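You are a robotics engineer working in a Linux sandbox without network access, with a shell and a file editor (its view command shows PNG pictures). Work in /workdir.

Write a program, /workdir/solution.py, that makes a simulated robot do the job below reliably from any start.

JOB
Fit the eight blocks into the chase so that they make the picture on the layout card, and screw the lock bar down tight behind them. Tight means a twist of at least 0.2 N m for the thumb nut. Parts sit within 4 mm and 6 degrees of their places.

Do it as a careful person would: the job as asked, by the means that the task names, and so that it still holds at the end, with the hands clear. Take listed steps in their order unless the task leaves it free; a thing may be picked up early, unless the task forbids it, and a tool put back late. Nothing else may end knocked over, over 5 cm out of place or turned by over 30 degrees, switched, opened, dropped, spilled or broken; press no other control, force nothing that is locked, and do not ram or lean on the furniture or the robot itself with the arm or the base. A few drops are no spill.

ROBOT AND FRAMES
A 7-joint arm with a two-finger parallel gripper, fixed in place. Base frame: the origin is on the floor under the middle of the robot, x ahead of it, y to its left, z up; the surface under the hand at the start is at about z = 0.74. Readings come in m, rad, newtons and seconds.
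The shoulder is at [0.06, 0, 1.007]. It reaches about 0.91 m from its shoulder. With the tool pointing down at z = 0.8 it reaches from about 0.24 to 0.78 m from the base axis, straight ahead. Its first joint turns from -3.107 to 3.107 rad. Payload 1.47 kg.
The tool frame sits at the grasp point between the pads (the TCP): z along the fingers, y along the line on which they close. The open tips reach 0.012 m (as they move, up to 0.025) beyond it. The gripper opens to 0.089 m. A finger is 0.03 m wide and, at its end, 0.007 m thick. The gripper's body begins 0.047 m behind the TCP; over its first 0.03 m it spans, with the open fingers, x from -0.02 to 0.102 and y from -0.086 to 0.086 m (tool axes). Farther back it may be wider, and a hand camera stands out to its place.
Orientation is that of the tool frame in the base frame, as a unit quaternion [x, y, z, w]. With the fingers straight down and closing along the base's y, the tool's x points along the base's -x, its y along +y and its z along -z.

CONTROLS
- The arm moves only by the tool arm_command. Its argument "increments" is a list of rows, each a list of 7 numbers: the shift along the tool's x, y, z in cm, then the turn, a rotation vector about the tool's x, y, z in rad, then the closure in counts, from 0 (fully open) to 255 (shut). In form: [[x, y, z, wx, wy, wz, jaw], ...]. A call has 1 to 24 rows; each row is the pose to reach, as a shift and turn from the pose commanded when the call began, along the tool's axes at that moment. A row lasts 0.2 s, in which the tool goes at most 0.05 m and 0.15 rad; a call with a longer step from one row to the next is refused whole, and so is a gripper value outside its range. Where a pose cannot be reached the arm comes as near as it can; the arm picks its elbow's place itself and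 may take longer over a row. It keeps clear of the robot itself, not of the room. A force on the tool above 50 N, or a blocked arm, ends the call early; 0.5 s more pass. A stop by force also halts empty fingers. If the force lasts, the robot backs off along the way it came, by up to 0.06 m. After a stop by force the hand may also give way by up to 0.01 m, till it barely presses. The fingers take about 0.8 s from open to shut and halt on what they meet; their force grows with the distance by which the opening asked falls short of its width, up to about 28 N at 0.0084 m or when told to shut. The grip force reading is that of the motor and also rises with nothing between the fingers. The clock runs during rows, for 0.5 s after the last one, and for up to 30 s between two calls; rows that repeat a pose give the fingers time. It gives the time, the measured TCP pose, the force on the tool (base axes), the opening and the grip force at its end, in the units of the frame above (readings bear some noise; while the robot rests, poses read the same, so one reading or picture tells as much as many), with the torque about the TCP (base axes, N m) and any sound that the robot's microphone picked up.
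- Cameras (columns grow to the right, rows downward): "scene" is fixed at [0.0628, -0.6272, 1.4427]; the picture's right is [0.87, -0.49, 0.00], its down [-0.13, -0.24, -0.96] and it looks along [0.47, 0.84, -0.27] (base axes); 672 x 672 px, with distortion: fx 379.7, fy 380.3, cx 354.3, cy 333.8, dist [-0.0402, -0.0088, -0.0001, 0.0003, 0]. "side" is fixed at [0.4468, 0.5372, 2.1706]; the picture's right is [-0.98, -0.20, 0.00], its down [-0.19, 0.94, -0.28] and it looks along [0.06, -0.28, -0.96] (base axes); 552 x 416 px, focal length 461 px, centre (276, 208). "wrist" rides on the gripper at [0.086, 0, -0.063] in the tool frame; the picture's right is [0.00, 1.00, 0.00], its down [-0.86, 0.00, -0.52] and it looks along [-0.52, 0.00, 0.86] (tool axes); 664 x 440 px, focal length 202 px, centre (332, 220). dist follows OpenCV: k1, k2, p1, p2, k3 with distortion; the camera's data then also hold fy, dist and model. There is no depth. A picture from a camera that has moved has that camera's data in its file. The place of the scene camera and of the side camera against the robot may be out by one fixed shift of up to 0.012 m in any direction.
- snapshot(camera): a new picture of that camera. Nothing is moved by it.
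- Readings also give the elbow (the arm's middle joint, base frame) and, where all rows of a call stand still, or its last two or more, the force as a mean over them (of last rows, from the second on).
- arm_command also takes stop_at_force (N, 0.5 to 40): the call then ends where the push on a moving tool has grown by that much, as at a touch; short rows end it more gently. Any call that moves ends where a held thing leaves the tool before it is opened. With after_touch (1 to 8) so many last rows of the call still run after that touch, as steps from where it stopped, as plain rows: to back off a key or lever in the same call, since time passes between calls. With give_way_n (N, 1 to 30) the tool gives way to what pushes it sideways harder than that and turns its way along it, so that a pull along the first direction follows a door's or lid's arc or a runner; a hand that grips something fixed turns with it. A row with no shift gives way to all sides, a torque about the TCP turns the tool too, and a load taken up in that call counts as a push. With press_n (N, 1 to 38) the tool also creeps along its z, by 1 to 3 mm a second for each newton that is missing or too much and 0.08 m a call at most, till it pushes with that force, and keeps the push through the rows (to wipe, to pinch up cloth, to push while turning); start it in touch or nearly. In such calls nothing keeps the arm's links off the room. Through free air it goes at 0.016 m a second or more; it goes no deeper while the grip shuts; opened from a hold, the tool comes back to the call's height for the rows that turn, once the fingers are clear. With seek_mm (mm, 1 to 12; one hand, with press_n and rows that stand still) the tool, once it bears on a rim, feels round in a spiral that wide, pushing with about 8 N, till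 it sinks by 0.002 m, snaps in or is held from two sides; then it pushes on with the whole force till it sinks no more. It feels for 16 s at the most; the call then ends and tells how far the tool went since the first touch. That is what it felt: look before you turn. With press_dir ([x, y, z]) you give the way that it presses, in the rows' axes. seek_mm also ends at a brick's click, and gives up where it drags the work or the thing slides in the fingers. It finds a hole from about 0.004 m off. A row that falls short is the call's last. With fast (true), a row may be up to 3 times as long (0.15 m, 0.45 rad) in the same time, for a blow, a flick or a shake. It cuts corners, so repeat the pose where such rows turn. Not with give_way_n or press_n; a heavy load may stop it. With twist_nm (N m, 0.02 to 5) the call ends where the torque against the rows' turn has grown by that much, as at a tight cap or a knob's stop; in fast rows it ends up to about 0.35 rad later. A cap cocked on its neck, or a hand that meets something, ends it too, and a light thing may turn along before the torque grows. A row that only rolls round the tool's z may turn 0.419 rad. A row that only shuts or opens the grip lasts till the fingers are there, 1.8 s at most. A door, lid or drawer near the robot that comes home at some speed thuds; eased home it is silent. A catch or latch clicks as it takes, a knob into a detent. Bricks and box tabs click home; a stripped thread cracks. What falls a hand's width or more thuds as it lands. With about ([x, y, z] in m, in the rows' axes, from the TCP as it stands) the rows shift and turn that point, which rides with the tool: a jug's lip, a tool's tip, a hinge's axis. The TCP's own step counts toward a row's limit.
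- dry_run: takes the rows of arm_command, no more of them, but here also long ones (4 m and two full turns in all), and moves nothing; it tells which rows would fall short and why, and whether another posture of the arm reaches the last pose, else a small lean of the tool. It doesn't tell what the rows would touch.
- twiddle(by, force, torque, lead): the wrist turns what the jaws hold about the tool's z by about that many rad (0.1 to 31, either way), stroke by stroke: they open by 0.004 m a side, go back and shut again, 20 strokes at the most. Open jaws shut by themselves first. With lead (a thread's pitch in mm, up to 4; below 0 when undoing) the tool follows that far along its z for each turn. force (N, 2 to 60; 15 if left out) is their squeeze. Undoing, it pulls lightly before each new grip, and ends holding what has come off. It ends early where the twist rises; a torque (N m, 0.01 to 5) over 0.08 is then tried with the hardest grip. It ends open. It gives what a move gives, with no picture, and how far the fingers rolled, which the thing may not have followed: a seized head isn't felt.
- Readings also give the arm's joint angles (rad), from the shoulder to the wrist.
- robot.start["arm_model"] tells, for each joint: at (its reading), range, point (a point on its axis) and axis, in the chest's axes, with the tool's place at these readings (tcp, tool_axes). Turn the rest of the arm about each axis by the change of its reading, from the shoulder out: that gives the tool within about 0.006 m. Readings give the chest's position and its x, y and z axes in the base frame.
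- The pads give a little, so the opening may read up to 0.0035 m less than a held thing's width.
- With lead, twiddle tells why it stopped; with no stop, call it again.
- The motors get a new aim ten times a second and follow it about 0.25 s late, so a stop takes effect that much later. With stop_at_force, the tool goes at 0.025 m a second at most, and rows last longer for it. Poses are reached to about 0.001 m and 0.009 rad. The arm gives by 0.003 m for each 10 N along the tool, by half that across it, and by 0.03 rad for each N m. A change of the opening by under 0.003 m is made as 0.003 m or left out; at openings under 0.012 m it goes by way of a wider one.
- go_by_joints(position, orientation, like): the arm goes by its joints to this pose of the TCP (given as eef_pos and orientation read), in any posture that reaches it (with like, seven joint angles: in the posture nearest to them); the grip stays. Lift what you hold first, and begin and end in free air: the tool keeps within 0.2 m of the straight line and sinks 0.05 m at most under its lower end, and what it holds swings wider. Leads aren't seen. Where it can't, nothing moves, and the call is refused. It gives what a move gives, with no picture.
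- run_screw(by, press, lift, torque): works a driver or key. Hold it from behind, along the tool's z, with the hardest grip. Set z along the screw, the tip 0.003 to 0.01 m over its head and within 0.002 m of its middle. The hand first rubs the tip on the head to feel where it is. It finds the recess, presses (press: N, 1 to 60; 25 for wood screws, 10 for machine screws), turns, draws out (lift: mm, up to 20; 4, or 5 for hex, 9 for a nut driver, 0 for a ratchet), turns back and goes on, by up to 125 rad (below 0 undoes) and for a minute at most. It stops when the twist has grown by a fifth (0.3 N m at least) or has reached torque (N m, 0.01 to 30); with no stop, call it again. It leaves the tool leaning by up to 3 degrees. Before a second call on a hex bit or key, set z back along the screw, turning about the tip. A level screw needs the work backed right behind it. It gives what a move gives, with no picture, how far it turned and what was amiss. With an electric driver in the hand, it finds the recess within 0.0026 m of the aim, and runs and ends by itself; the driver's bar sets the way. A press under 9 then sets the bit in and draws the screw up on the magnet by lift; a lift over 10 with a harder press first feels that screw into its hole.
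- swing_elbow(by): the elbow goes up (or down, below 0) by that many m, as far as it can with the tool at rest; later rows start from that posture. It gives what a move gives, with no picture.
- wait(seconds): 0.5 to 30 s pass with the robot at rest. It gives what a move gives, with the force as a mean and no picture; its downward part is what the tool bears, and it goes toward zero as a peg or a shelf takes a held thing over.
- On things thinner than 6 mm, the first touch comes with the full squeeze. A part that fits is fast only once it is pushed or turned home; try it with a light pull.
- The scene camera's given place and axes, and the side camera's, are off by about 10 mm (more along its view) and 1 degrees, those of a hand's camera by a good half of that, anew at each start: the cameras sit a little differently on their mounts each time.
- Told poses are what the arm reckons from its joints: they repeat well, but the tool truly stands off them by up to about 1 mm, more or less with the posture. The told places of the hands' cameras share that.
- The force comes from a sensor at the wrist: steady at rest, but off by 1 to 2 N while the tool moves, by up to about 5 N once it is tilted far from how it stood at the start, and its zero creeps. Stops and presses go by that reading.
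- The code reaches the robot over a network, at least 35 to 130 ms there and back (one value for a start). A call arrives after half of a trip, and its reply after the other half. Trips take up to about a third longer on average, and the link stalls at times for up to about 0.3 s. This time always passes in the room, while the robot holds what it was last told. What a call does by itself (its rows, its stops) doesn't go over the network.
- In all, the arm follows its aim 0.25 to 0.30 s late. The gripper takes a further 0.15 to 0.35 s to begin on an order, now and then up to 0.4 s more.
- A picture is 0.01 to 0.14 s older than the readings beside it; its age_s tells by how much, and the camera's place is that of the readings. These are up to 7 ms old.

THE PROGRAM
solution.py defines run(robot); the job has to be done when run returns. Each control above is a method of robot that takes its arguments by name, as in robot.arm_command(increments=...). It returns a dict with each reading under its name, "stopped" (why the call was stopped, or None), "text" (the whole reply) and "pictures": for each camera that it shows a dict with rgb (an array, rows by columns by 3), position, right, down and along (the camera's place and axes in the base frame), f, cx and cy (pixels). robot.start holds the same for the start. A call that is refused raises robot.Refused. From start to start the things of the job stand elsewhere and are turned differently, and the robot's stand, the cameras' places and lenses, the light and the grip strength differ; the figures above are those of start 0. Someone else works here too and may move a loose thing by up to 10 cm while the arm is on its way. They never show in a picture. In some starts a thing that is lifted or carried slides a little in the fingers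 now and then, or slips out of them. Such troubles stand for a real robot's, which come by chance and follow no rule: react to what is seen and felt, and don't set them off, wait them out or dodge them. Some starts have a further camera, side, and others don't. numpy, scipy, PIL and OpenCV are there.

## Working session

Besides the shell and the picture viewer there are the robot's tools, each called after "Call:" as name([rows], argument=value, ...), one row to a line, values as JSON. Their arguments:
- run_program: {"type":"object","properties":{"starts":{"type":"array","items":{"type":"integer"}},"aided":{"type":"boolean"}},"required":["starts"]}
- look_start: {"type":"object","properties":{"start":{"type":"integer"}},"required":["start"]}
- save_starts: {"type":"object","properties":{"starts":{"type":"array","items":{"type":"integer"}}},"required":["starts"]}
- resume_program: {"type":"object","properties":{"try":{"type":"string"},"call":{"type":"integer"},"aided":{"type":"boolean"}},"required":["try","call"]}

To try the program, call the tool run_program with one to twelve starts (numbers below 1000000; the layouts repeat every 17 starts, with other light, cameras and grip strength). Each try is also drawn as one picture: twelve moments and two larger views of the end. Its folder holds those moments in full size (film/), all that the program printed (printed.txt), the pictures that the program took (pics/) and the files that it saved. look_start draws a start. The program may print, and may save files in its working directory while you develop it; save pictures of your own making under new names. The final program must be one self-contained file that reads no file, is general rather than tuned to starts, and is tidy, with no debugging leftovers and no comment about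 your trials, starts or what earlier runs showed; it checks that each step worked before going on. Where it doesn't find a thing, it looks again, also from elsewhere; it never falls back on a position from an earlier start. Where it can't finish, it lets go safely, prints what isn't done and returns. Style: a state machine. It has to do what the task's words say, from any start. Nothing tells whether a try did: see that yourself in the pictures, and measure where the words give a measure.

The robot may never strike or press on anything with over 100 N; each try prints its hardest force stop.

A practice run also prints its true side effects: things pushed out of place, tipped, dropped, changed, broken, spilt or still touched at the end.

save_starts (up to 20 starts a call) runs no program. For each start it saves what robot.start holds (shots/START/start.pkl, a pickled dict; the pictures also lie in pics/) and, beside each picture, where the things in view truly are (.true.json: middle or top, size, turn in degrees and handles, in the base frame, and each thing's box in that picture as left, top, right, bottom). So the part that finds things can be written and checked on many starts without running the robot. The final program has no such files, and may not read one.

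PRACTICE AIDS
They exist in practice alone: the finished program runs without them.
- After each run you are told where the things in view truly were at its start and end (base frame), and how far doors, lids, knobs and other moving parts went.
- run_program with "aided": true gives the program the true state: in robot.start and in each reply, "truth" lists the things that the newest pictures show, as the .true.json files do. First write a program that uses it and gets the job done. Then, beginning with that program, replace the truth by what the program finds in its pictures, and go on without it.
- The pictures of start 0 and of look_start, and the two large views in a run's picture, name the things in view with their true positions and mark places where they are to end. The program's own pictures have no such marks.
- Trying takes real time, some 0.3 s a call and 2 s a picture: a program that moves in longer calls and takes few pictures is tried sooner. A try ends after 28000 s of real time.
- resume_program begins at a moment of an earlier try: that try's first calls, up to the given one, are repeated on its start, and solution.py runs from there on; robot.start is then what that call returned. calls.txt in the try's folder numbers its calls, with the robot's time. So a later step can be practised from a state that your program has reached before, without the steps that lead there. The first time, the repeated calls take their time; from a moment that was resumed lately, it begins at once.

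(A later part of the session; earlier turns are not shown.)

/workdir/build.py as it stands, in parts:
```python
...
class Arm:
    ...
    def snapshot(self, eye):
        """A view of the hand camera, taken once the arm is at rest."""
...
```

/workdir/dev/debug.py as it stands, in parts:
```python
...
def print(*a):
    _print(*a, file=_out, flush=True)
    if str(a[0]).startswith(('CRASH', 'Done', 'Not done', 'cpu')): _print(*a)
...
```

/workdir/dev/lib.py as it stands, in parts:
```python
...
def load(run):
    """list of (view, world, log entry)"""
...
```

```bash
cd /workdir && sed -n 520,600p src/70_job.py; cat src/60_plan.py; awk '$2>840 && $2<930' runs/028_start200/calls.txt | cut -c1-200
```

```text
            arm.open_to(arm.gap + RELEASE)
        way = np.array([0, 0, 1]) - arm.aim[:3, 1] * arm.aim[2, 1]
        short = max(0, self.world.table + 0.11 - arm.aim[2, 3])
        arm.line(shift(*way / way[2] * short) @ arm.aim, 0.008)
        return self.choose

    def finish(self):
        """Put down what is held, take the hand away and tell how far the job got."""
        arm, world = self.arm, self.world
        try:
            if self.holding():
                self.feel(at_height(arm.aim, world.table))
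                self.let_go()
            self.hold = None
            arm.open_to(arm.gap + RELEASE)
            arm.line(at_height(arm.aim, SURVEY_HEIGHT))
        except (Trouble, arm.robot.Refused) as trouble:
            print(f"Trouble: {trouble}")
        undone = [f"the {part.name} is not {'tight' if part.kind == 'nut' else 'in its place'}"
                  for part in world.loose()]
        print("Not done: " + "; ".join(undone) if undone else "Done: the forme is locked up.")


def run(robot):
    Job(robot).run()


# --------------------------------------------------------------------------- planning

CARRY_HEIGHT = 45 * MM
FINGER_ROOM = 2 * MM
RELEASE = 5.5 * MM
SET_BACK = 17.5 * MM
SLIGHT_LEANS = (0.0, -0.15)
LEANS = (0.0, -0.2, 0.2, -0.35, 0.35, -0.5, 0.5)
MOST_LEAN = np.radians(54)


def rest_poses(part, grip):
    """The most upright pose in which a held part can be put on a floor, and the pose it falls to.

    The small nut may be laid on its side from just above the floor, where the fingers' corners
    keep it from touching.
    """
    closing = grip.tool[:3, 1]
    up = np.eye(3)[0 if abs(closing[2]) > 0.7 else 2]
    ahead = np.cross(up, closing) / np.linalg.norm(np.cross(up, closing))

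    def standing(degrees):
        turn = nudge([0, 0, 0, 0, np.radians(degrees), 0]) @ flat
        return raised(turn, -part.lowest(turn))

    flat = rigid([ahead, np.cross(up, ahead), up], 0)
    slight = (0, 15, -15) if part.kind == "nut" else (0, 15, -15, 30, -30)
    for degrees in slight + (90, -90, 75, -75, 105, -105, 180):
        pose = standing(degrees)
        if tilt_of(pose @ grip.tool @ DOWN) < MOST_LEAN:
            hand = carry(pose @ grip.tool, hand_points(round(grip.width / MM)))[:, 2].min()
            if hand > (-9 * MM if part.kind == "nut" and tilt_of(pose) > 1 else FINGER_ROOM):
                return (pose if hand > FINGER_ROOM else raised(pose, 6.5 * MM - hand),
                        standing(90 * round(degrees / 90)))
    return None


@lru_cache(maxsize=None)
def rescues(part):
    """All grips on a part, each with the least tilt that the part can be given with it."""
    rests = [(grip, rest_poses(part, grip)) for grip in grips_all_round(part)]
    return [(grip, tilt_of(poses[0])) for grip, poses in rests if poses]


def righting_grips(part, most_tilt=4.0):
    """Grips on a tumbled part; the nearer to upright they can bring it, the better."""
    return [replace(grip, cost=grip.cost + 0.2 * tilt ** 2) for grip, tilt in rescues(part)
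            if tilt < most_tilt]


class Planner:
    """Chooses grips, spots and ways that the arm reaches and that touch nothing."""

    def __init__(self, world, chain):
        self.world, self.chain = world, chain
        self.chance = np.random.default_rng(0)

    def lifted(self, part, pose):
        return raised(pose, max(35 * MM, self.world.table + CARRY_HEIGHT - part.lowest(pose)))

    def hover(self, part, pose, grip):
        """The tool pose from which the fingers come down on a part."""
        tool = pose @ grip.tool
        way = tool[:3, 2] if part.tumbled else np.array([0, 0, 1])
        return shift(*way / way[2] * (self.lifted(part, pose) - pose)[2, 3]) @ tool

    def reaches(self, tool):
        """Whether the arm gets to a pose without winding up or flipping its wrist."""
        joints = self.chain.solve(tool) if abs(self.chain.polar(tool)[3]) < 2.7 else None
        return joints is not None and joints[5] > 0.15

    def workable(self, part, pose, grip, opening, left_out=()):
        """Whether the hand can come down on a part at a pose and work its fingers there."""
        tool, hover = pose @ grip.tool, self.hover(part, pose, grip)
        steps = [(tool, opening), (tool, (opening + grip.width) / 2), (tool, grip.width),
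                 (between(tool, hover, 0.4), opening), (hover, opening)]
        return (all(self.world.room(*step, [part, *left_out]) > FINGER_ROOM for step in steps)
                and self.reaches(tool) and self.reaches(hover))

    def goal(self, part, grip):
        return self.world.chase @ shift(y=grip.set_back) @ part.home

    def fitting_grips(self, part):
        """The grips with which a part can be put in its place."""
        if part.kind == "nut":
            return grips_of(part, (0.0,))
        grips = list(grips_of(part, SLIGHT_LEANS))
        if part.kind == "block":
            grips += [replace(grip, set_back=SET_BACK, cost=grip.cost + 0.02) for grip in grips]
        grips = [grip for grip in grips
                 if self.workable(part, self.goal(part, grip), grip, grip.width + MM)]
        return [grip for grip in grips
                if self.workable(part, self.goal(part, grip), grip, grip.width + RELEASE)] or grips

    def pick(self, part, pose, grips, left_out=()):
        """The best of some grips that can be taken on a part at a pose, with its opening.

        After several tries on a part, chance has a growing say, so that another grip is tried.
        """
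        def effort(grip):
            _, _, _, twist, roll, pitch = self.chain.polar(pose @ grip.tool)
            return (grip.cost + 2 * MM * abs(twist) ** 1.5 + 0.15 * np.hypot(roll, pitch)
                    + 3 * MM * max(0, part.tries - 4) * self.chance.random())

        grips = sorted((grip for grip in grips if tilt_of(pose @ grip.tool @ DOWN) < MOST_LEAN),
                       key=effort)
        for spare in (14 * MM, 8 * MM):
            for grip in grips:
                opening = min(grip.width + spare, FULL_GAP)
                if self.workable(part, pose, grip, opening, left_out):
                    return replace(grip, opening=opening)
        return None

    def clearing(self, part):
        """The part, or else a neighbour that keeps the fingers from it, with a grip to move it."""
        def grip_on(one, left_out=()):
            plain = not one.tumbled and self.pick(one, one.pose, grips_of(one, LEANS), left_out)
            return plain or self.pick(one, one.pose, righting_grips(one), left_out)

        near = [other for other in self.world.movable() if other.pose is not None
                and other is not part and apart(other.pose, part.pose) < 0.11]
        near.sort(key=lambda other: (other.fitted, apart(other.pose, part.pose)))
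        in_the_way = (other for other in near if grip_on(part, [other]))
        for one in itertools.chain([part], in_the_way, near):
            grip = grip_on(one)
            if grip is not None:
                return one, grip
        raise Trouble(f"the fingers cannot get at the {part.name}")

    def free_spots(self, part, near):
        """Spots of the open table that have room for a part, the nearest first."""
        world, size = self.world, np.abs(part.boxes[:, :2]).max()
        spots = world.chase[:2, 3] + lattice((-0.5, 0.5), (-0.5, 0.5), 0.02)
        spots = np.c_[spots, np.full(len(spots), world.table)]
        distance = np.linalg.norm((spots - self.chain.shoulder)[:, :2], axis=1)
        free = (0.33 < distance) & (distance < 0.62)
        free &= world.on_table(spots[:, None, :2] + disc(np.zeros(2), size + 0.04)).all(1)
        card, boxes = world.card_body()
        free &= box_distance(carry(inverse(card), spots), boxes).min(1) > size + 0.05
        for pose, boxes in world.part_bodies(part) + [(world.chase, PLATE_BOXES)]:
            free &= footprint_distance(carry(inverse(pose), spots), boxes) > size + 0.035
        return sorted(spots[free], key=lambda spot: np.linalg.norm(spot - near[:3, 3]))

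    def parking(self, part, grip, near):
        """A pose in which a held part can be put down, and then be taken up in a better grip."""
        poses = rest_poses(part, grip)
        if not poses:
            raise Trouble(f"the {part.name} cannot be put down as it is held")
        tilt = tilt_of(poses[1])
        next_grips = (righting_grips(part, tilt - 0.6) if tilt > 1
                      else self.fitting_grips(part) or grips_of(part, LEANS))
        twists = sorted(np.linspace(-2.4, 2.4, 9), key=abs)
        for spot in self.free_spots(part, near)[::3]:
            bearing = self.chain.polar(shift(*spot) @ DOWN)[1]
            for twist in twists:
                pose, fallen = shift(*spot, bearing + twist) @ poses
                if (self.workable(part, pose, grip, grip.width + RELEASE)
                        and self.pick(part, fallen, next_grips)):
                    return pose
        raise Trouble(f"no free spot for the {part.name}")

    def route(self, start, goal, gap, held=None, cargo=None):
        """Poses from a start to a goal; to get by things they pass higher or nearer the robot."""
        def room(pose):
            return self.world.room(pose, gap, [held], cargo)

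        need = min(0.012, room(start) - 2 * MM, room(goal) - 2 * MM)
        first, last = self.chain.polar(start), self.chain.polar(goal)
        ways = [[first, last]]
        for lift, distance in itertools.product((0, 0.025, 0.06), (1, 0.55, 0.48, 0.41, 0.34)):
            height = max(first[2], last[2]) + lift
            inner = [np.r_[min(distance, end[0]), end[1], height, end[3:]] for end in (first, last)]
            ways.append([first, *inner, last])
        for way in ways:
            poses = [pose for leg in zip(way, way[1:]) for pose in self.chain.sweep(*leg)]
            if all(room(pose) > need for pose in poses):
                return poses
        raise Trouble("no clear way for the hand")

    def lookouts(self, spot):
        """Tool poses, in the order of the wrist's twist, from which a spot is seen closely."""
        distance, bearing = self.chain.polar(shift(*spot) @ DOWN)[:2]
        for nearer in np.arange(0, 0.25, 0.03):
            tools = [self.chain.posed([max(distance - nearer, 0.26), bearing,
                                       self.world.table + 0.105, twist, 0, 0])
                     for twist in np.linspace(-2.1, 2.1, 15)]
            tools = [tool for tool in tools
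                     if self.world.room(tool, FULL_GAP) > 0.015 and self.reaches(tool)]
            if len(tools) > 4:
                return tools
        raise Trouble("no room for a close look")

    def entry(self, part, set_back):
        """The offset from its place at which a block passes its neighbours with most room."""
        world = self.world
        offsets = lattice((-3 * MM, 3 * MM), (set_back, set_back + 5 * MM), 0.25 * MM)
        own = np.unique(body_points(part.boxes)[:, :2], axis=0) + part.home[:2, 3]
        room = np.full(len(offsets), 2.5 * MM)
        for other in world.parts:
            if other.fitted:
                local = inverse(other.pose) @ world.chase
                points = (offsets[:, None] + own).reshape(-1, 2) @ local[:2, :2].T + local[:2, 3]
                room = np.minimum(room, footprint_distance(points, other.boxes)
                                  .reshape(len(offsets), -1).min(1))
        wanted = np.array([0, max(set_back, 2.5 * MM)])
        return offsets[np.argmax(room - 0.1 * np.abs(offsets - wanted).sum(1))]

    def twister(self, nut, yaw):
        """The tool pose that has the finger tips round the head of a nut on its stud."""
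        return self.world.chase @ nut.home @ tips_at([0, 0, 16 * MM], yaw, NUT_WIDTH)

    def stroke(self, nut):
        """The widest run of hand yaws over which a nut on its stud can be turned."""
        def clear(yaw):
            tool = self.twister(nut, yaw)
            return (self.world.room(tool, NUT_WIDTH + RELEASE, [nut]) > FINGER_ROOM
                    and self.reaches(tool))

        runs = []
        for side in (0, 180):
            yaws = np.radians(side + np.arange(-45, 46, 5))
            runs += [list(run) for free, run in itertools.groupby(yaws, clear) if free]
        widest = max(runs, key=len, default=[])
        if len(widest) < 5:
            raise Trouble(f"no room to turn the {nut.name}")
        return widest[0], widest[-1]

    def pusher(self, part):
        """For a block that lags behind its place: the tool pose that has shut fingers behind it."""
        world = self.world
        x, y, z, _, _, turn = np.abs(world.offset_of(part))
        if not (part.kind == "block" and max(x, z) < 4 * MM and y < 0.025 and turn < 0.15
                and part.pushes < 4 and world.lag_of(part) > (0.8 + 0.2 * part.pushes) * MM):
            return None
        back = part.boxes[:, 1, 1].max()
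        row = part.boxes[part.boxes[:, 1, 1] > back - MM][:, 0]
        places = np.arange(row.min() + 4 * MM, row.max() - 4 * MM, 2 * MM)
        places = sorted(places, key=lambda x: abs(x - part.boxes[:, 0].mean()))
        for place, lean, yaw in itertools.product(places, (0, 0.12, 0.24), (0, np.pi)):
            x, y, _ = carry(inverse(world.chase) @ part.pose, [place, back + 16 * MM, 0])
            tool = (world.chase @ nudge([x, y + 17 * MM * lean, 5 * MM, lean, 0, 0])
                    @ tips_at([0, 0, 0], yaw, 0.0))
            if world.room(tool, 0.0, [part]) > FINGER_ROOM and self.reaches(tool):
                return tool
        return None
596 840.7 s arm_command
597 840.8 s snapshot
598 844.2 s arm_command
599 844.3 s snapshot
600 849.7 s arm_command
601 849.8 s snapshot
602 852.4 s arm_command
603 852.5 s snapshot
604 855.1 s swing_elbow
605 860.1 s arm_command
606 860.9 s arm_command
607 861.0 s snapshot
608 862.7 s arm_command
609 863.5 s arm_command
610 863.6 s snapshot
611 868.5 s arm_command
612 869.3 s arm_command
613 869.3 s snapshot
614 870.4 s wait
615 870.5 s snapshot
616 871.5 s wait
617 871.6 s snapshot
618 872.7 s wait
619 878.5 s arm_command
620 881.7 s arm_command
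621 882.5 s arm_command
622 882.6 s snapshot
623 889.5 s arm_command
624 889.5 s snapshot
625 894.5 s arm_command
626 895.3 s arm_command
627 895.4 s snapshot
628 906.7 s arm_command
629 907.9 s arm_command
630 909.6 s arm_command
631 910.4 s arm_command
632 910.4 s snapshot
633 912.6 s arm_command
634 913.4 s arm_command
635 913.5 s snapshot
636 918.3 s arm_command
637 919.1 s arm_command
638 919.2 s snapshot
639 924.1 s arm_command
640 924.9 s arm_command
641 925.0 s snapshot
642 926.0 s wait
643 926.1 s snapshot
```

```bash
cd /workdir && awk '$2>735 && $2<842' runs/028_start200/calls.txt | cut -c1-200 | paste - - - -; cat > dev/sheet.py <<'E'
import sys,json,cv2,numpy as np,glob,os
r,a,b=sys.argv[1],int(sys.argv[2]),int(sys.argv[3])
ims=[]
for n in range(a,b+1):
    f='/workdir/runs/%s/pics/%03d_wrist.png'%(r,n)
    if os.path.exists(f):
        im=cv2.imread(f);j=json.load(open(f[:-3]+'json'))
        cv2.putText(im,'%d %s'%(n,np.round(j['position'],3)),(5,20),0,0.6,(0,255,255),2)
        ims.append(im)
while len(ims)%3: ims.append(ims[0]*0)
cv2.imwrite('/workdir/view/sheet.png',np.vstack([np.hstack(ims[i:i+3]) for i in range(0,len(ims),3)]))
print(len(ims))
E
```

```text
537 750.7 s arm_command	538 751.9 s arm_command	539 753.7 s arm_command	540 754.5 s arm_command
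541 754.6 s snapshot	542 755.7 s wait	543 755.7 s snapshot	544 756.8 s wait
545 756.9 s snapshot	546 757.9 s wait	547 760.1 s arm_command	548 760.9 s arm_command
549 760.9 s snapshot	550 765.8 s arm_command	551 766.6 s arm_command	552 766.6 s snapshot
553 771.5 s arm_command	554 772.3 s arm_command	555 772.4 s snapshot	556 775.3 s swing_elbow
557 780.8 s arm_command	558 781.0 s snapshot	559 782.1 s wait	560 782.2 s snapshot
561 783.2 s wait	562 783.3 s snapshot	563 784.4 s wait	564 787.1 s arm_command
565 787.2 s snapshot	566 790.0 s arm_command	567 790.0 s snapshot	568 791.7 s swing_elbow
569 797.2 s arm_command	570 798.0 s arm_command	571 798.0 s snapshot	572 800.9 s arm_command
573 801.0 s snapshot	574 807.2 s arm_command	575 808.0 s arm_command	576 808.1 s snapshot
577 809.8 s arm_command	578 810.6 s arm_command	579 810.7 s snapshot	580 811.8 s wait
581 811.8 s snapshot	582 812.9 s wait	583 813.0 s snapshot	584 814.0 s wait
585 818.8 s arm_command	586 819.6 s arm_command	587 819.7 s snapshot	588 825.5 s arm_command
589 828.7 s arm_command	590 829.6 s arm_command	591 829.6 s snapshot	592 837.0 s arm_command
593 837.0 s snapshot	594 838.1 s wait	595 838.2 s snapshot	596 840.7 s arm_command
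597 840.8 s snapshot			
```

```bash
cd /workdir && awk '$1>505 && $1<540' runs/028_start200/calls.txt | cut -c1-200 | paste - - - -; python3 dev/sheet.py 028_start200 520 556
```

```text
506 681.7 s snapshot	507 687.2 s arm_command	508 687.3 s snapshot	509 690.0 s arm_command
510 690.1 s snapshot	511 692.9 s swing_elbow	512 697.9 s arm_command	513 698.7 s arm_command
514 698.7 s snapshot	515 700.5 s arm_command	516 701.3 s arm_command	517 701.3 s snapshot
518 702.4 s wait	519 702.5 s snapshot	520 703.5 s wait	521 703.6 s snapshot
522 704.7 s wait	523 709.5 s arm_command	524 710.3 s arm_command	525 710.4 s snapshot
526 716.2 s arm_command	527 719.4 s arm_command	528 720.3 s arm_command	529 720.3 s snapshot
530 721.4 s wait	531 721.5 s snapshot	532 728.6 s arm_command	533 728.7 s snapshot
534 733.7 s arm_command	535 734.5 s arm_command	536 734.6 s snapshot	537 750.7 s arm_command
538 751.9 s arm_command	539 753.7 s arm_command		
12
```

View /workdir/view/sheet.png

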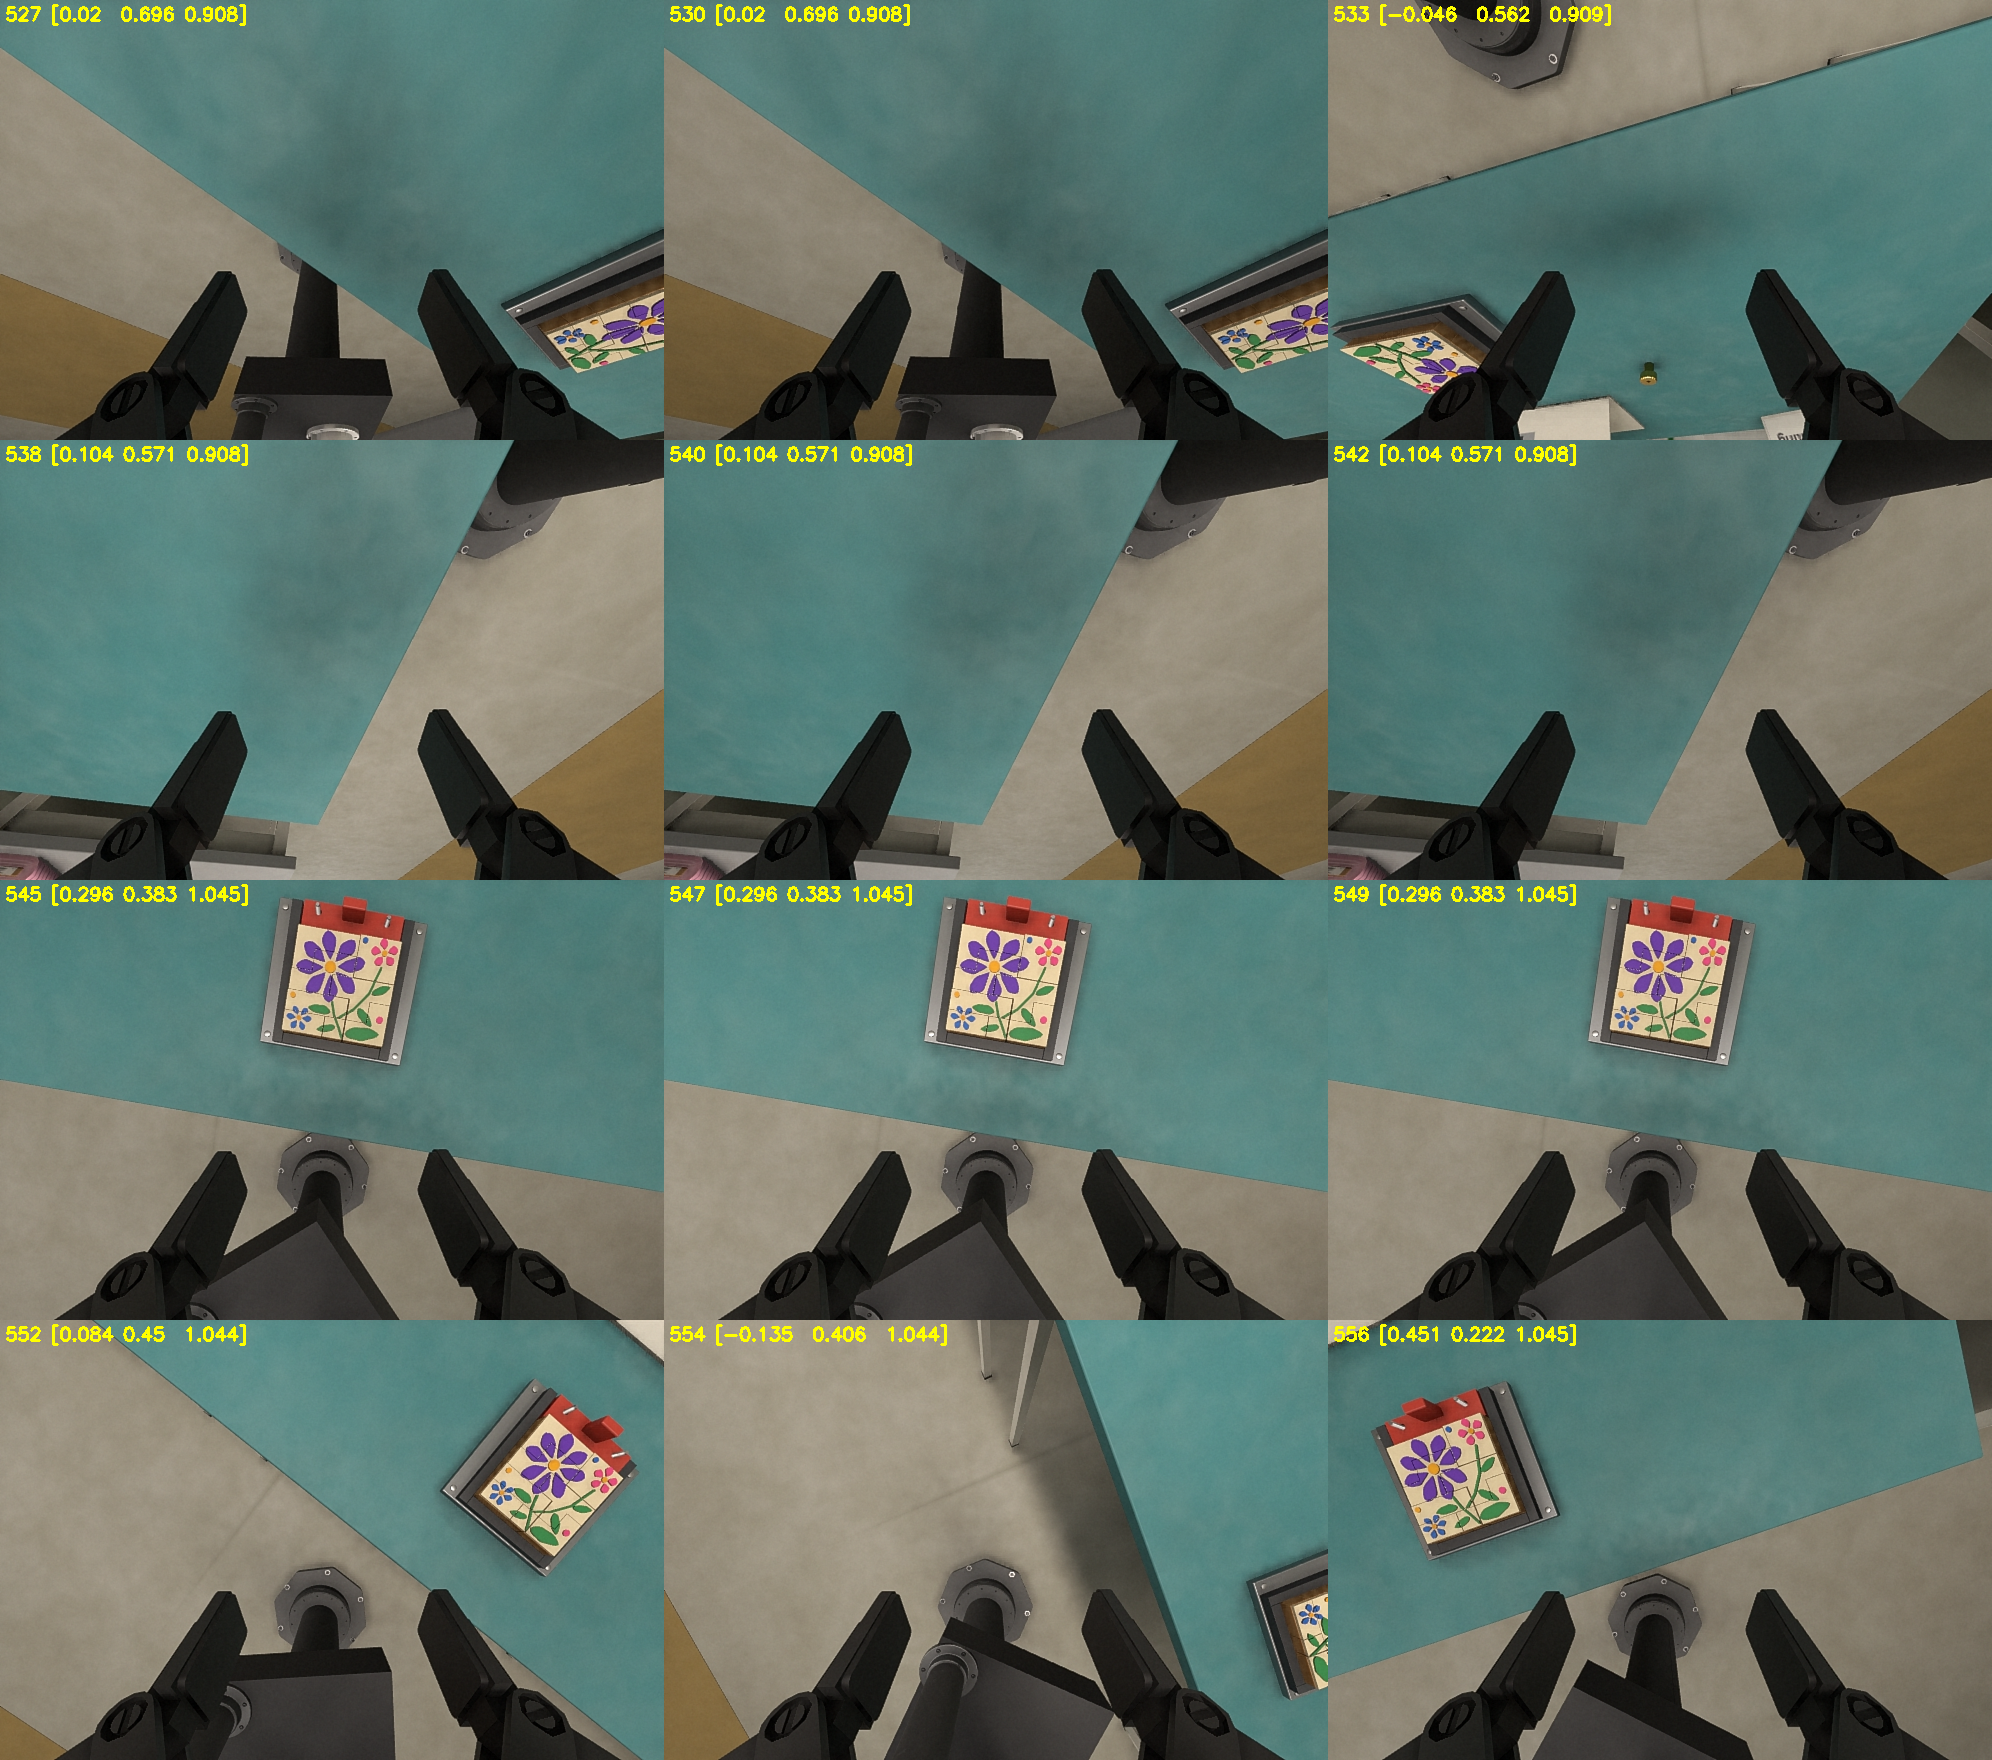

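```bash
cd /workdir && python3 - <<'E'
import glob,json,numpy as np
for f in sorted(glob.glob('runs/028_start200/pics/*_wrist.json'),key=lambda f:int(f.split('/')[-1].split('_')[0])):
    n=int(f.split('/')[-1].split('_')[0])
    if 385<n<440: print(n,np.round(json.load(open(f))['position'],3),end=' | ')
E
awk '$1>425 && $1<470' runs/028_start200/calls.txt | cut -c1-200 | paste - - - -
```

```text
388 [0.036 0.642 0.839] | 390 [0.036 0.642 0.839] | 393 [0.494 0.56  0.883] | 414 [0.485 0.551 0.883] | 417 [0.601 0.242 0.886] | 419 [0.601 0.242 0.886] | 423 [0.601 0.242 0.841] | 425 [0.601 0.242 0.841] | 428 [0.334 0.602 0.886] | 426 578.4 s arm_command	427 578.4 s snapshot	428 583.8 s arm_command	429 585.5 s arm_command
430 585.5 s snapshot	431 586.6 s arm_command	432 589.7 s arm_command	433 590.5 s arm_command
434 591.3 s arm_command	435 591.4 s snapshot	436 592.6 s arm_command	437 592.6 s snapshot
438 594.7 s arm_command	439 598.9 s arm_command	440 598.9 s snapshot	441 600.2 s arm_command
442 601.1 s arm_command	443 601.9 s arm_command	444 602.7 s arm_command	445 606.3 s arm_command
446 608.3 s arm_command	447 609.7 s arm_command	448 610.7 s arm_command	449 612.3 s arm_command
450 612.4 s snapshot	451 614.3 s arm_command	452 615.1 s arm_command	453 615.2 s snapshot
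454 621.5 s arm_command	455 622.3 s arm_command	456 624.0 s arm_command	457 624.0 s snapshot
458 625.1 s arm_command	459 628.1 s arm_command	460 628.9 s arm_command	461 629.0 s snapshot
462 630.0 s wait	463 630.1 s snapshot	464 631.2 s wait	465 631.2 s snapshot
466 632.3 s wait	467 633.5 s arm_command	468 633.6 s snapshot	469 634.7 s wait
```

```bash
cd /workdir && python3 - <<'E'
import glob,json,numpy as np
for f in sorted(glob.glob('runs/028_start200/pics/*_wrist.json'),key=lambda f:int(f.split('/')[-1].split('_')[0])):
    n=int(f.split('/')[-1].split('_')[0])
    if 440<n<530: print(n,np.round(json.load(open(f))['position'],3),end=' | ')
E
python3 dev/sheet.py 028_start200 490 527
```

```text
455 [0.34  0.591 0.885] | 469 [0.433 0.474 0.884] | 472 [0.442 0.447 0.891] | 475 [0.762 0.192 0.894] | 481 [0.762 0.193 0.848] | 483 [0.762 0.193 0.848] | 486 [0.493 0.487 0.894] | 496 [0.485 0.494 0.883] | 499 [0.443 0.447 0.891] | 504 [0.024 0.8   0.897] | 508 [0.023 0.799 0.852] | 510 [0.023 0.799 0.852] | 512 [0.023 0.799 0.852] | 515 [0.023 0.799 0.852] | 517 [0.023 0.799 0.852] | 519 [0.023 0.799 0.852] | 527 [0.02  0.696 0.908] | 12
```

View /workdir/view/sheet.png

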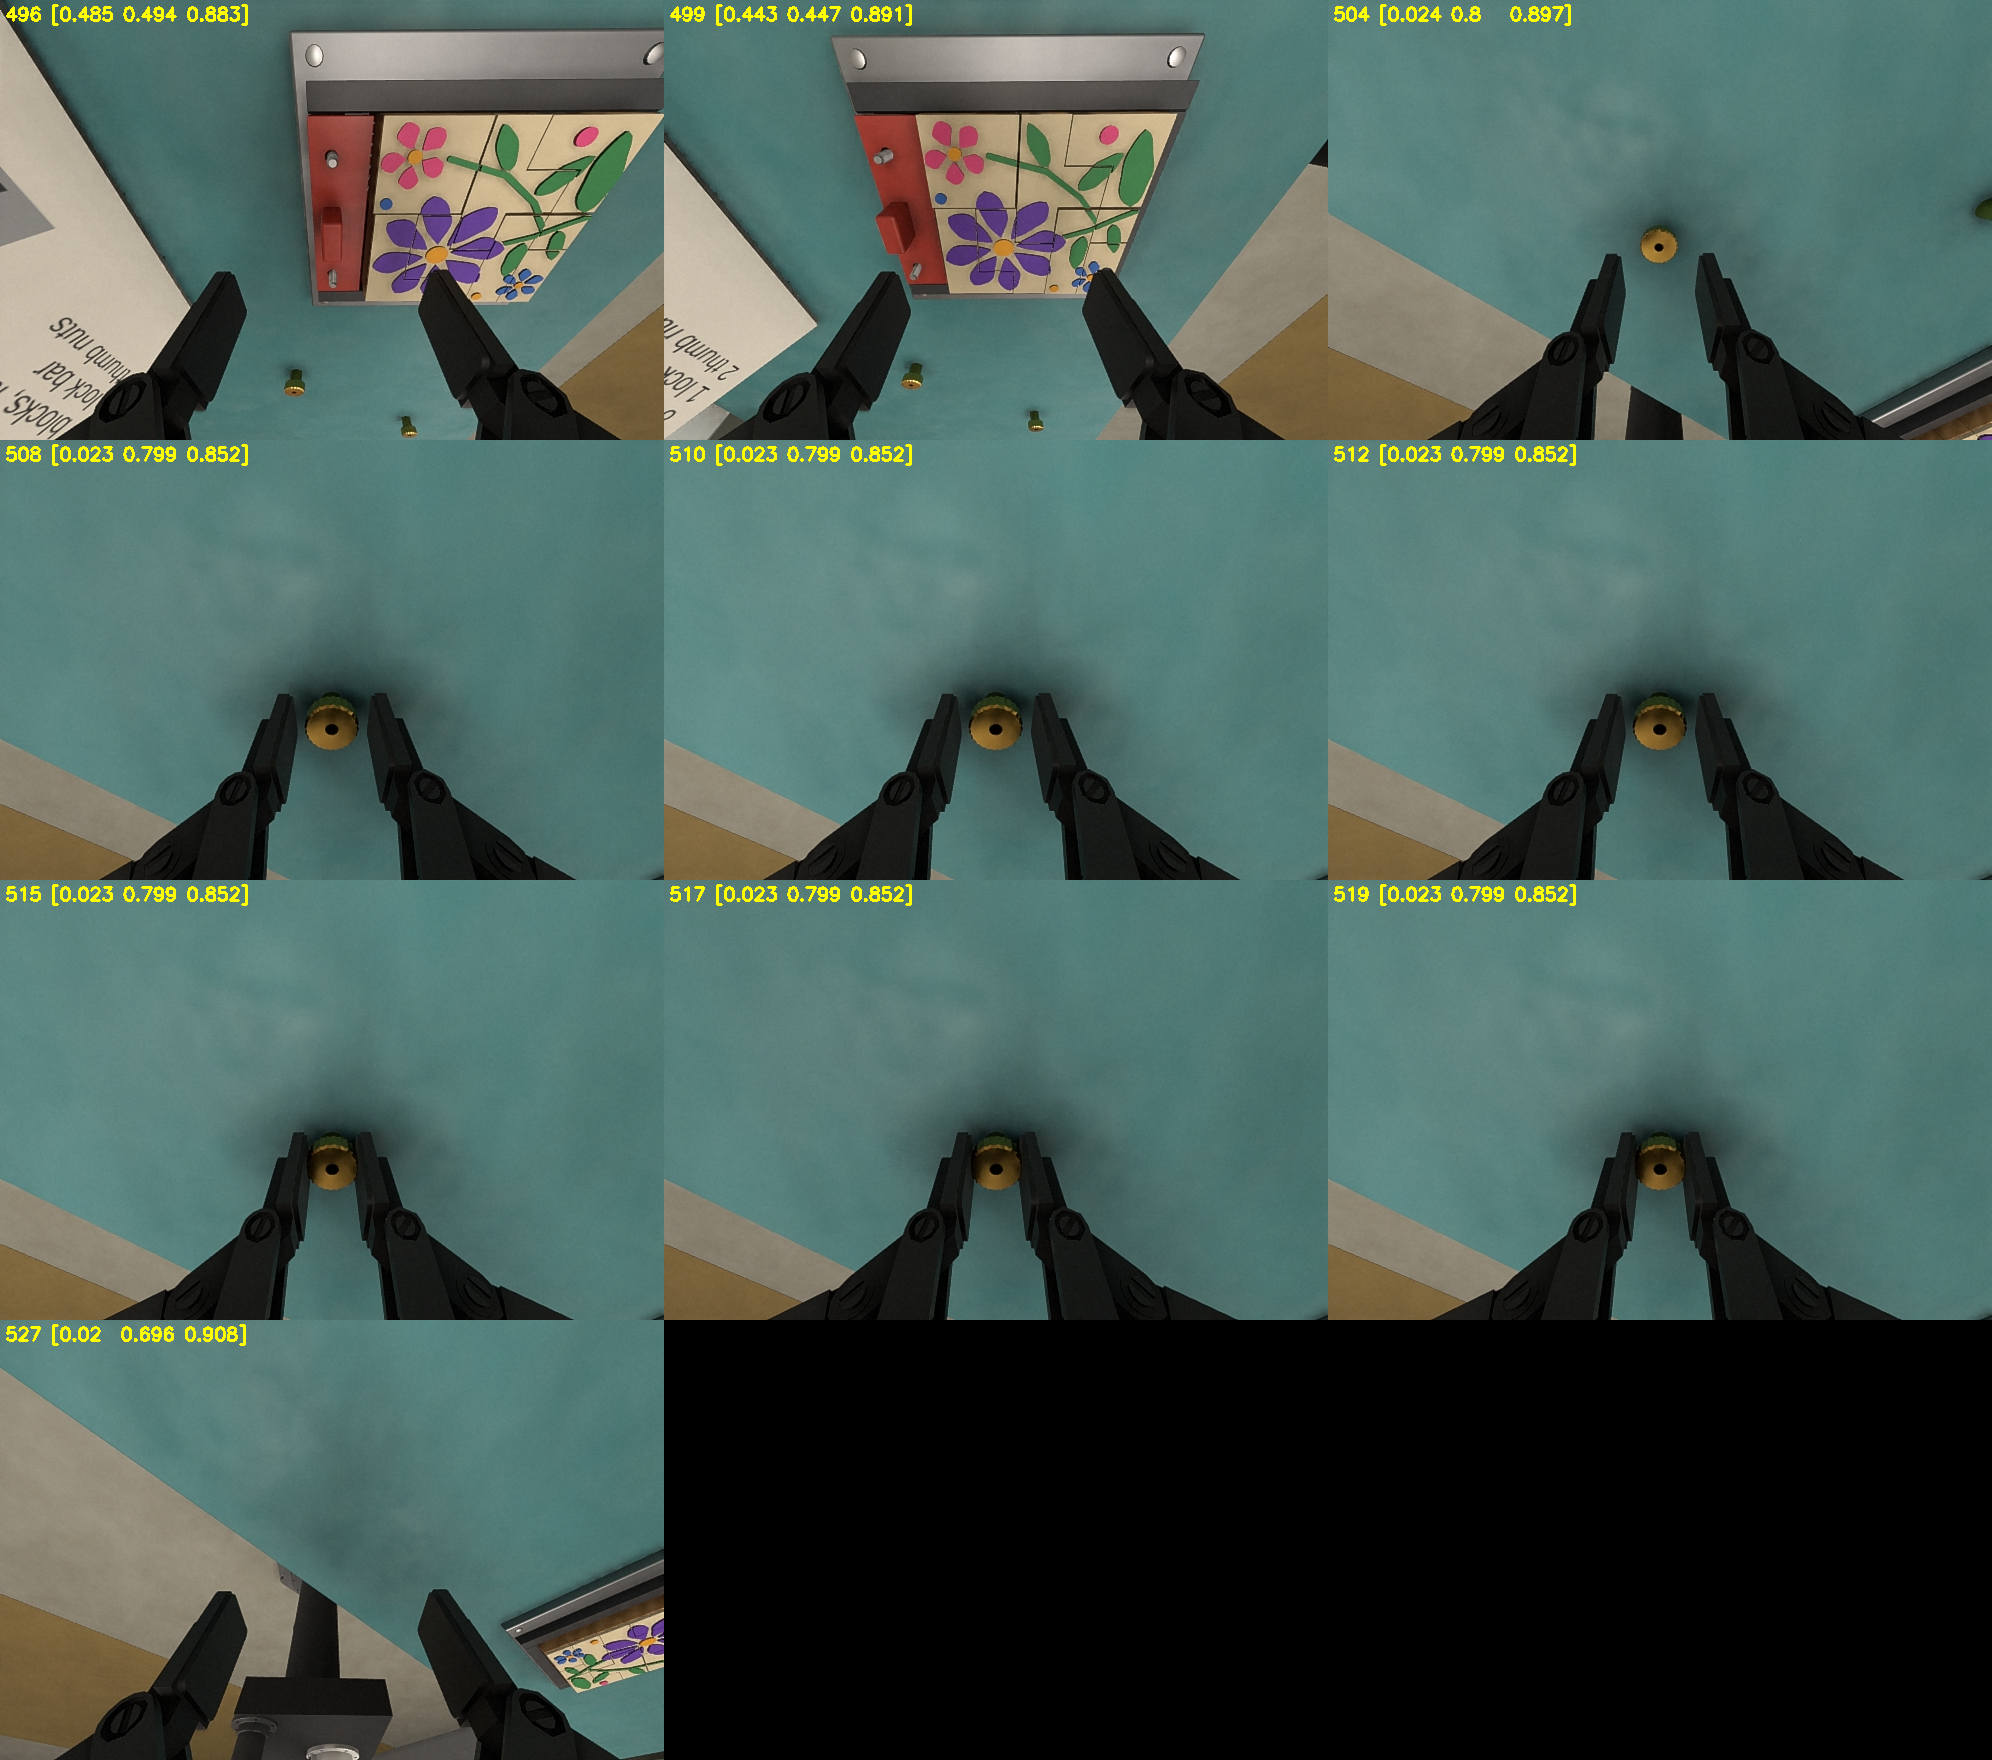

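```bash
cd /workdir && awk '$1>466 && $1<484' runs/028_start200/calls.txt | cut -c1-200 | paste - - - -; cp solution.py dev/final_v19.py; cat > solution.py <<'E'
def run(robot):
    def show(tag, r):
        print(tag, r.get("clock"), r.get("eef_pos"), r.get("finger_gap"), r.get("stopped"),
              [(t["name"], t["centre"]) for t in r.get("truth") or [] if "nut" in t["name"]])
    print(robot.start["text"][:900])
    show("start", robot.start)
    for k in range(14):
        for cam in ("scene", "wrist"):
            show(cam, robot.snapshot(camera=cam))
        if k > 3:
            r = robot.wait(seconds=0.5)
            if "sound" in r["text"]: print(r["text"][-300:])
E
```

```text
467 633.5 s arm_command	468 633.6 s snapshot	469 634.7 s wait	470 634.8 s snapshot
471 635.8 s wait	472 635.9 s snapshot	473 637.0 s wait	474 639.0 s arm_command
475 641.0 s arm_command	476 641.8 s arm_command	477 643.4 s arm_command	478 644.6 s arm_command
479 646.4 s arm_command	480 646.5 s snapshot	481 647.7 s arm_command	482 648.5 s arm_command
483 648.6 s snapshot			
```

Call:
resume_program(try="028_start200", call=475, aided=true)

```text
start 200: the program ran to its end; ended at 654 s after 38 calls; force stops 0; side effects: forme nut0 on the floor; picture: runs/029_start200/film.png
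truly, at the start (base frame, m): hook block middle [0.542, 0.182, 0.752], turned -125.0 degrees; large square block middle [0.082, 0.551, 0.752], turned 27.0 degrees; zigzag block middle [0.523, 0.428, 0.752], turned 31.0 degrees; branch block middle [0.227, 0.453, 0.752], turned 170.0 degrees; long block middle [0.197, 0.696, 0.752], turned -61.0 degrees; corner block middle [0.338, 0.7, 0.752], turned 128.0 degrees; short block middle [0.428, 0.295, 0.752], turned -167.0 degrees; small square block middle [0.611, 0.311, 0.752], turned 27.0 degrees; lock bar middle [0.681, 0.163, 0.757], turned 17.0 degrees; thumb nut middle [0.023, 0.733, 0.751], turned -169.0 degrees; thumb nut middle [0.275, 0.751, 0.751], turned -122.0 degrees
truly, at the end (base frame, m): hook block middle [0.376, 0.524, 0.762], turned -42.0 degrees; large square block middle [0.425, 0.481, 0.762], turned -42.0 degrees; zigzag block middle [0.358, 0.505, 0.762], turned -42.0 degrees; branch block middle [0.38, 0.451, 0.762], turned -42.0 degrees; long block middle [0.332, 0.477, 0.762], turned -42.0 degrees; corner block middle [0.373, 0.424, 0.762], turned -42.0 degrees; short block middle [0.305, 0.467, 0.762], turned -42.0 degrees; small square block middle [0.334, 0.441, 0.762], turned -42.0 degrees; lock bar middle [0.426, 0.541, 0.767], turned -42.0 degrees; thumb nut middle [0.87, 0.751, 0.011], turned -135.0 degrees; thumb nut middle [0.275, 0.751, 0.751], turned -122.0 degrees
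.127]), ('thumb nut', [0.275, 0.751, 0.751])]
scene None None None None [('thumb nut', [0.016, 0.48, 0.075]), ('thumb nut', [0.275, 0.751, 0.751])]
wrist None None None None [('thumb nut', [0.129, 0.477, 0.166]), ('thumb nut', [0.275, 0.751, 0.751])]
scene None None None None [('thumb nut', [0.219, 0.474, 0.179]), ('thumb nut', [0.275, 0.751, 0.751])]
wrist None None None None [('thumb nut', [0.31, 0.471, 0.144]), ('thumb nut', [0.275, 0.751, 0.751])]
scene None None None None [('thumb nut', [0.401, 0.469, 0.061]), ('thumb nut', [0.275, 0.751, 0.751])]
wrist None None None None [('thumb nut', [0.469, 0.486, 0.063]), ('thumb nut', [0.275, 0.751, 0.751])]
scene None None None None [('thumb nut', [0.875, 0.757, 0.012]), ('thumb nut', [0.275, 0.751, 0.751])]
wrist None None None None [('thumb nut', [0.872, 0.753, 0.011]), ('thumb nut', [0.275, 0.751, 0.751])]
scene None None None None [('thumb nut', [0.87, 0.751, 0.011]), ('thumb nut', [0.275, 0.751, 0.751])]
wrist None None None None [('thumb nut', [0.87, 0.751, 0.011]), ('thumb nut', [0.275, 0.751, 0.751])]
scene None None None None [('thumb nut', [0.87, 0.751, 0.011]), ('thumb nut', [0.275, 0.751, 0.751])]
wrist None None None None [('thumb nut', [0.87, 0.751, 0.011]), ('thumb nut', [0.275, 0.751, 0.751])]
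scene None None None None [('thumb nut', [0.87, 0.751, 0.011]), ('thumb nut', [0.275, 0.751, 0.751])]
wrist None None None None [('thumb nut', [0.87, 0.751, 0.011]), ('thumb nut', [0.275, 0.751, 0.751])]
scene None None None None [('thumb nut', [0.87, 0.751, 0.011]), ('thumb nut', [0.275, 0.751, 0.751])]
wrist None None None None [('thumb nut', [0.87, 0.751, 0.011]), ('thumb nut', [0.275, 0.751, 0.751])]
scene None None None None [('thumb nut', [0.87, 0.751, 0.011]), ('thumb nut', [0.275, 0.751, 0.751])]
wrist None None None None [('thumb nut', [0.87, 0.751, 0.011]), ('thumb nut', [0.275, 0.751, 0.751])]
scene None None None None [('thumb nut', [0.87, 0.751, 0.011]), ('thumb nut', [0.275, 0.751, 0.751])]
wrist None None None None [('thumb nut', [0.87, 0.751, 0.011]), ('thumb nut', [0.275, 0.751, 0.751])]
scene None None None None [('thumb nut', [0.87, 0.751, 0.011]), ('thumb nut', [0.275, 0.751, 0.751])]
wrist None None None None [('thumb nut', [0.87, 0.751, 0.011]), ('thumb nut', [0.275, 0.751, 0.751])]
scene None None None None [('thumb nut', [0.87, 0.751, 0.011]), ('thumb nut', [0.275, 0.751, 0.751])]
wrist None None None None [('thumb nut', [0.87, 0.751, 0.011]), ('thumb nut', [0.275, 0.751, 0.751])]
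```

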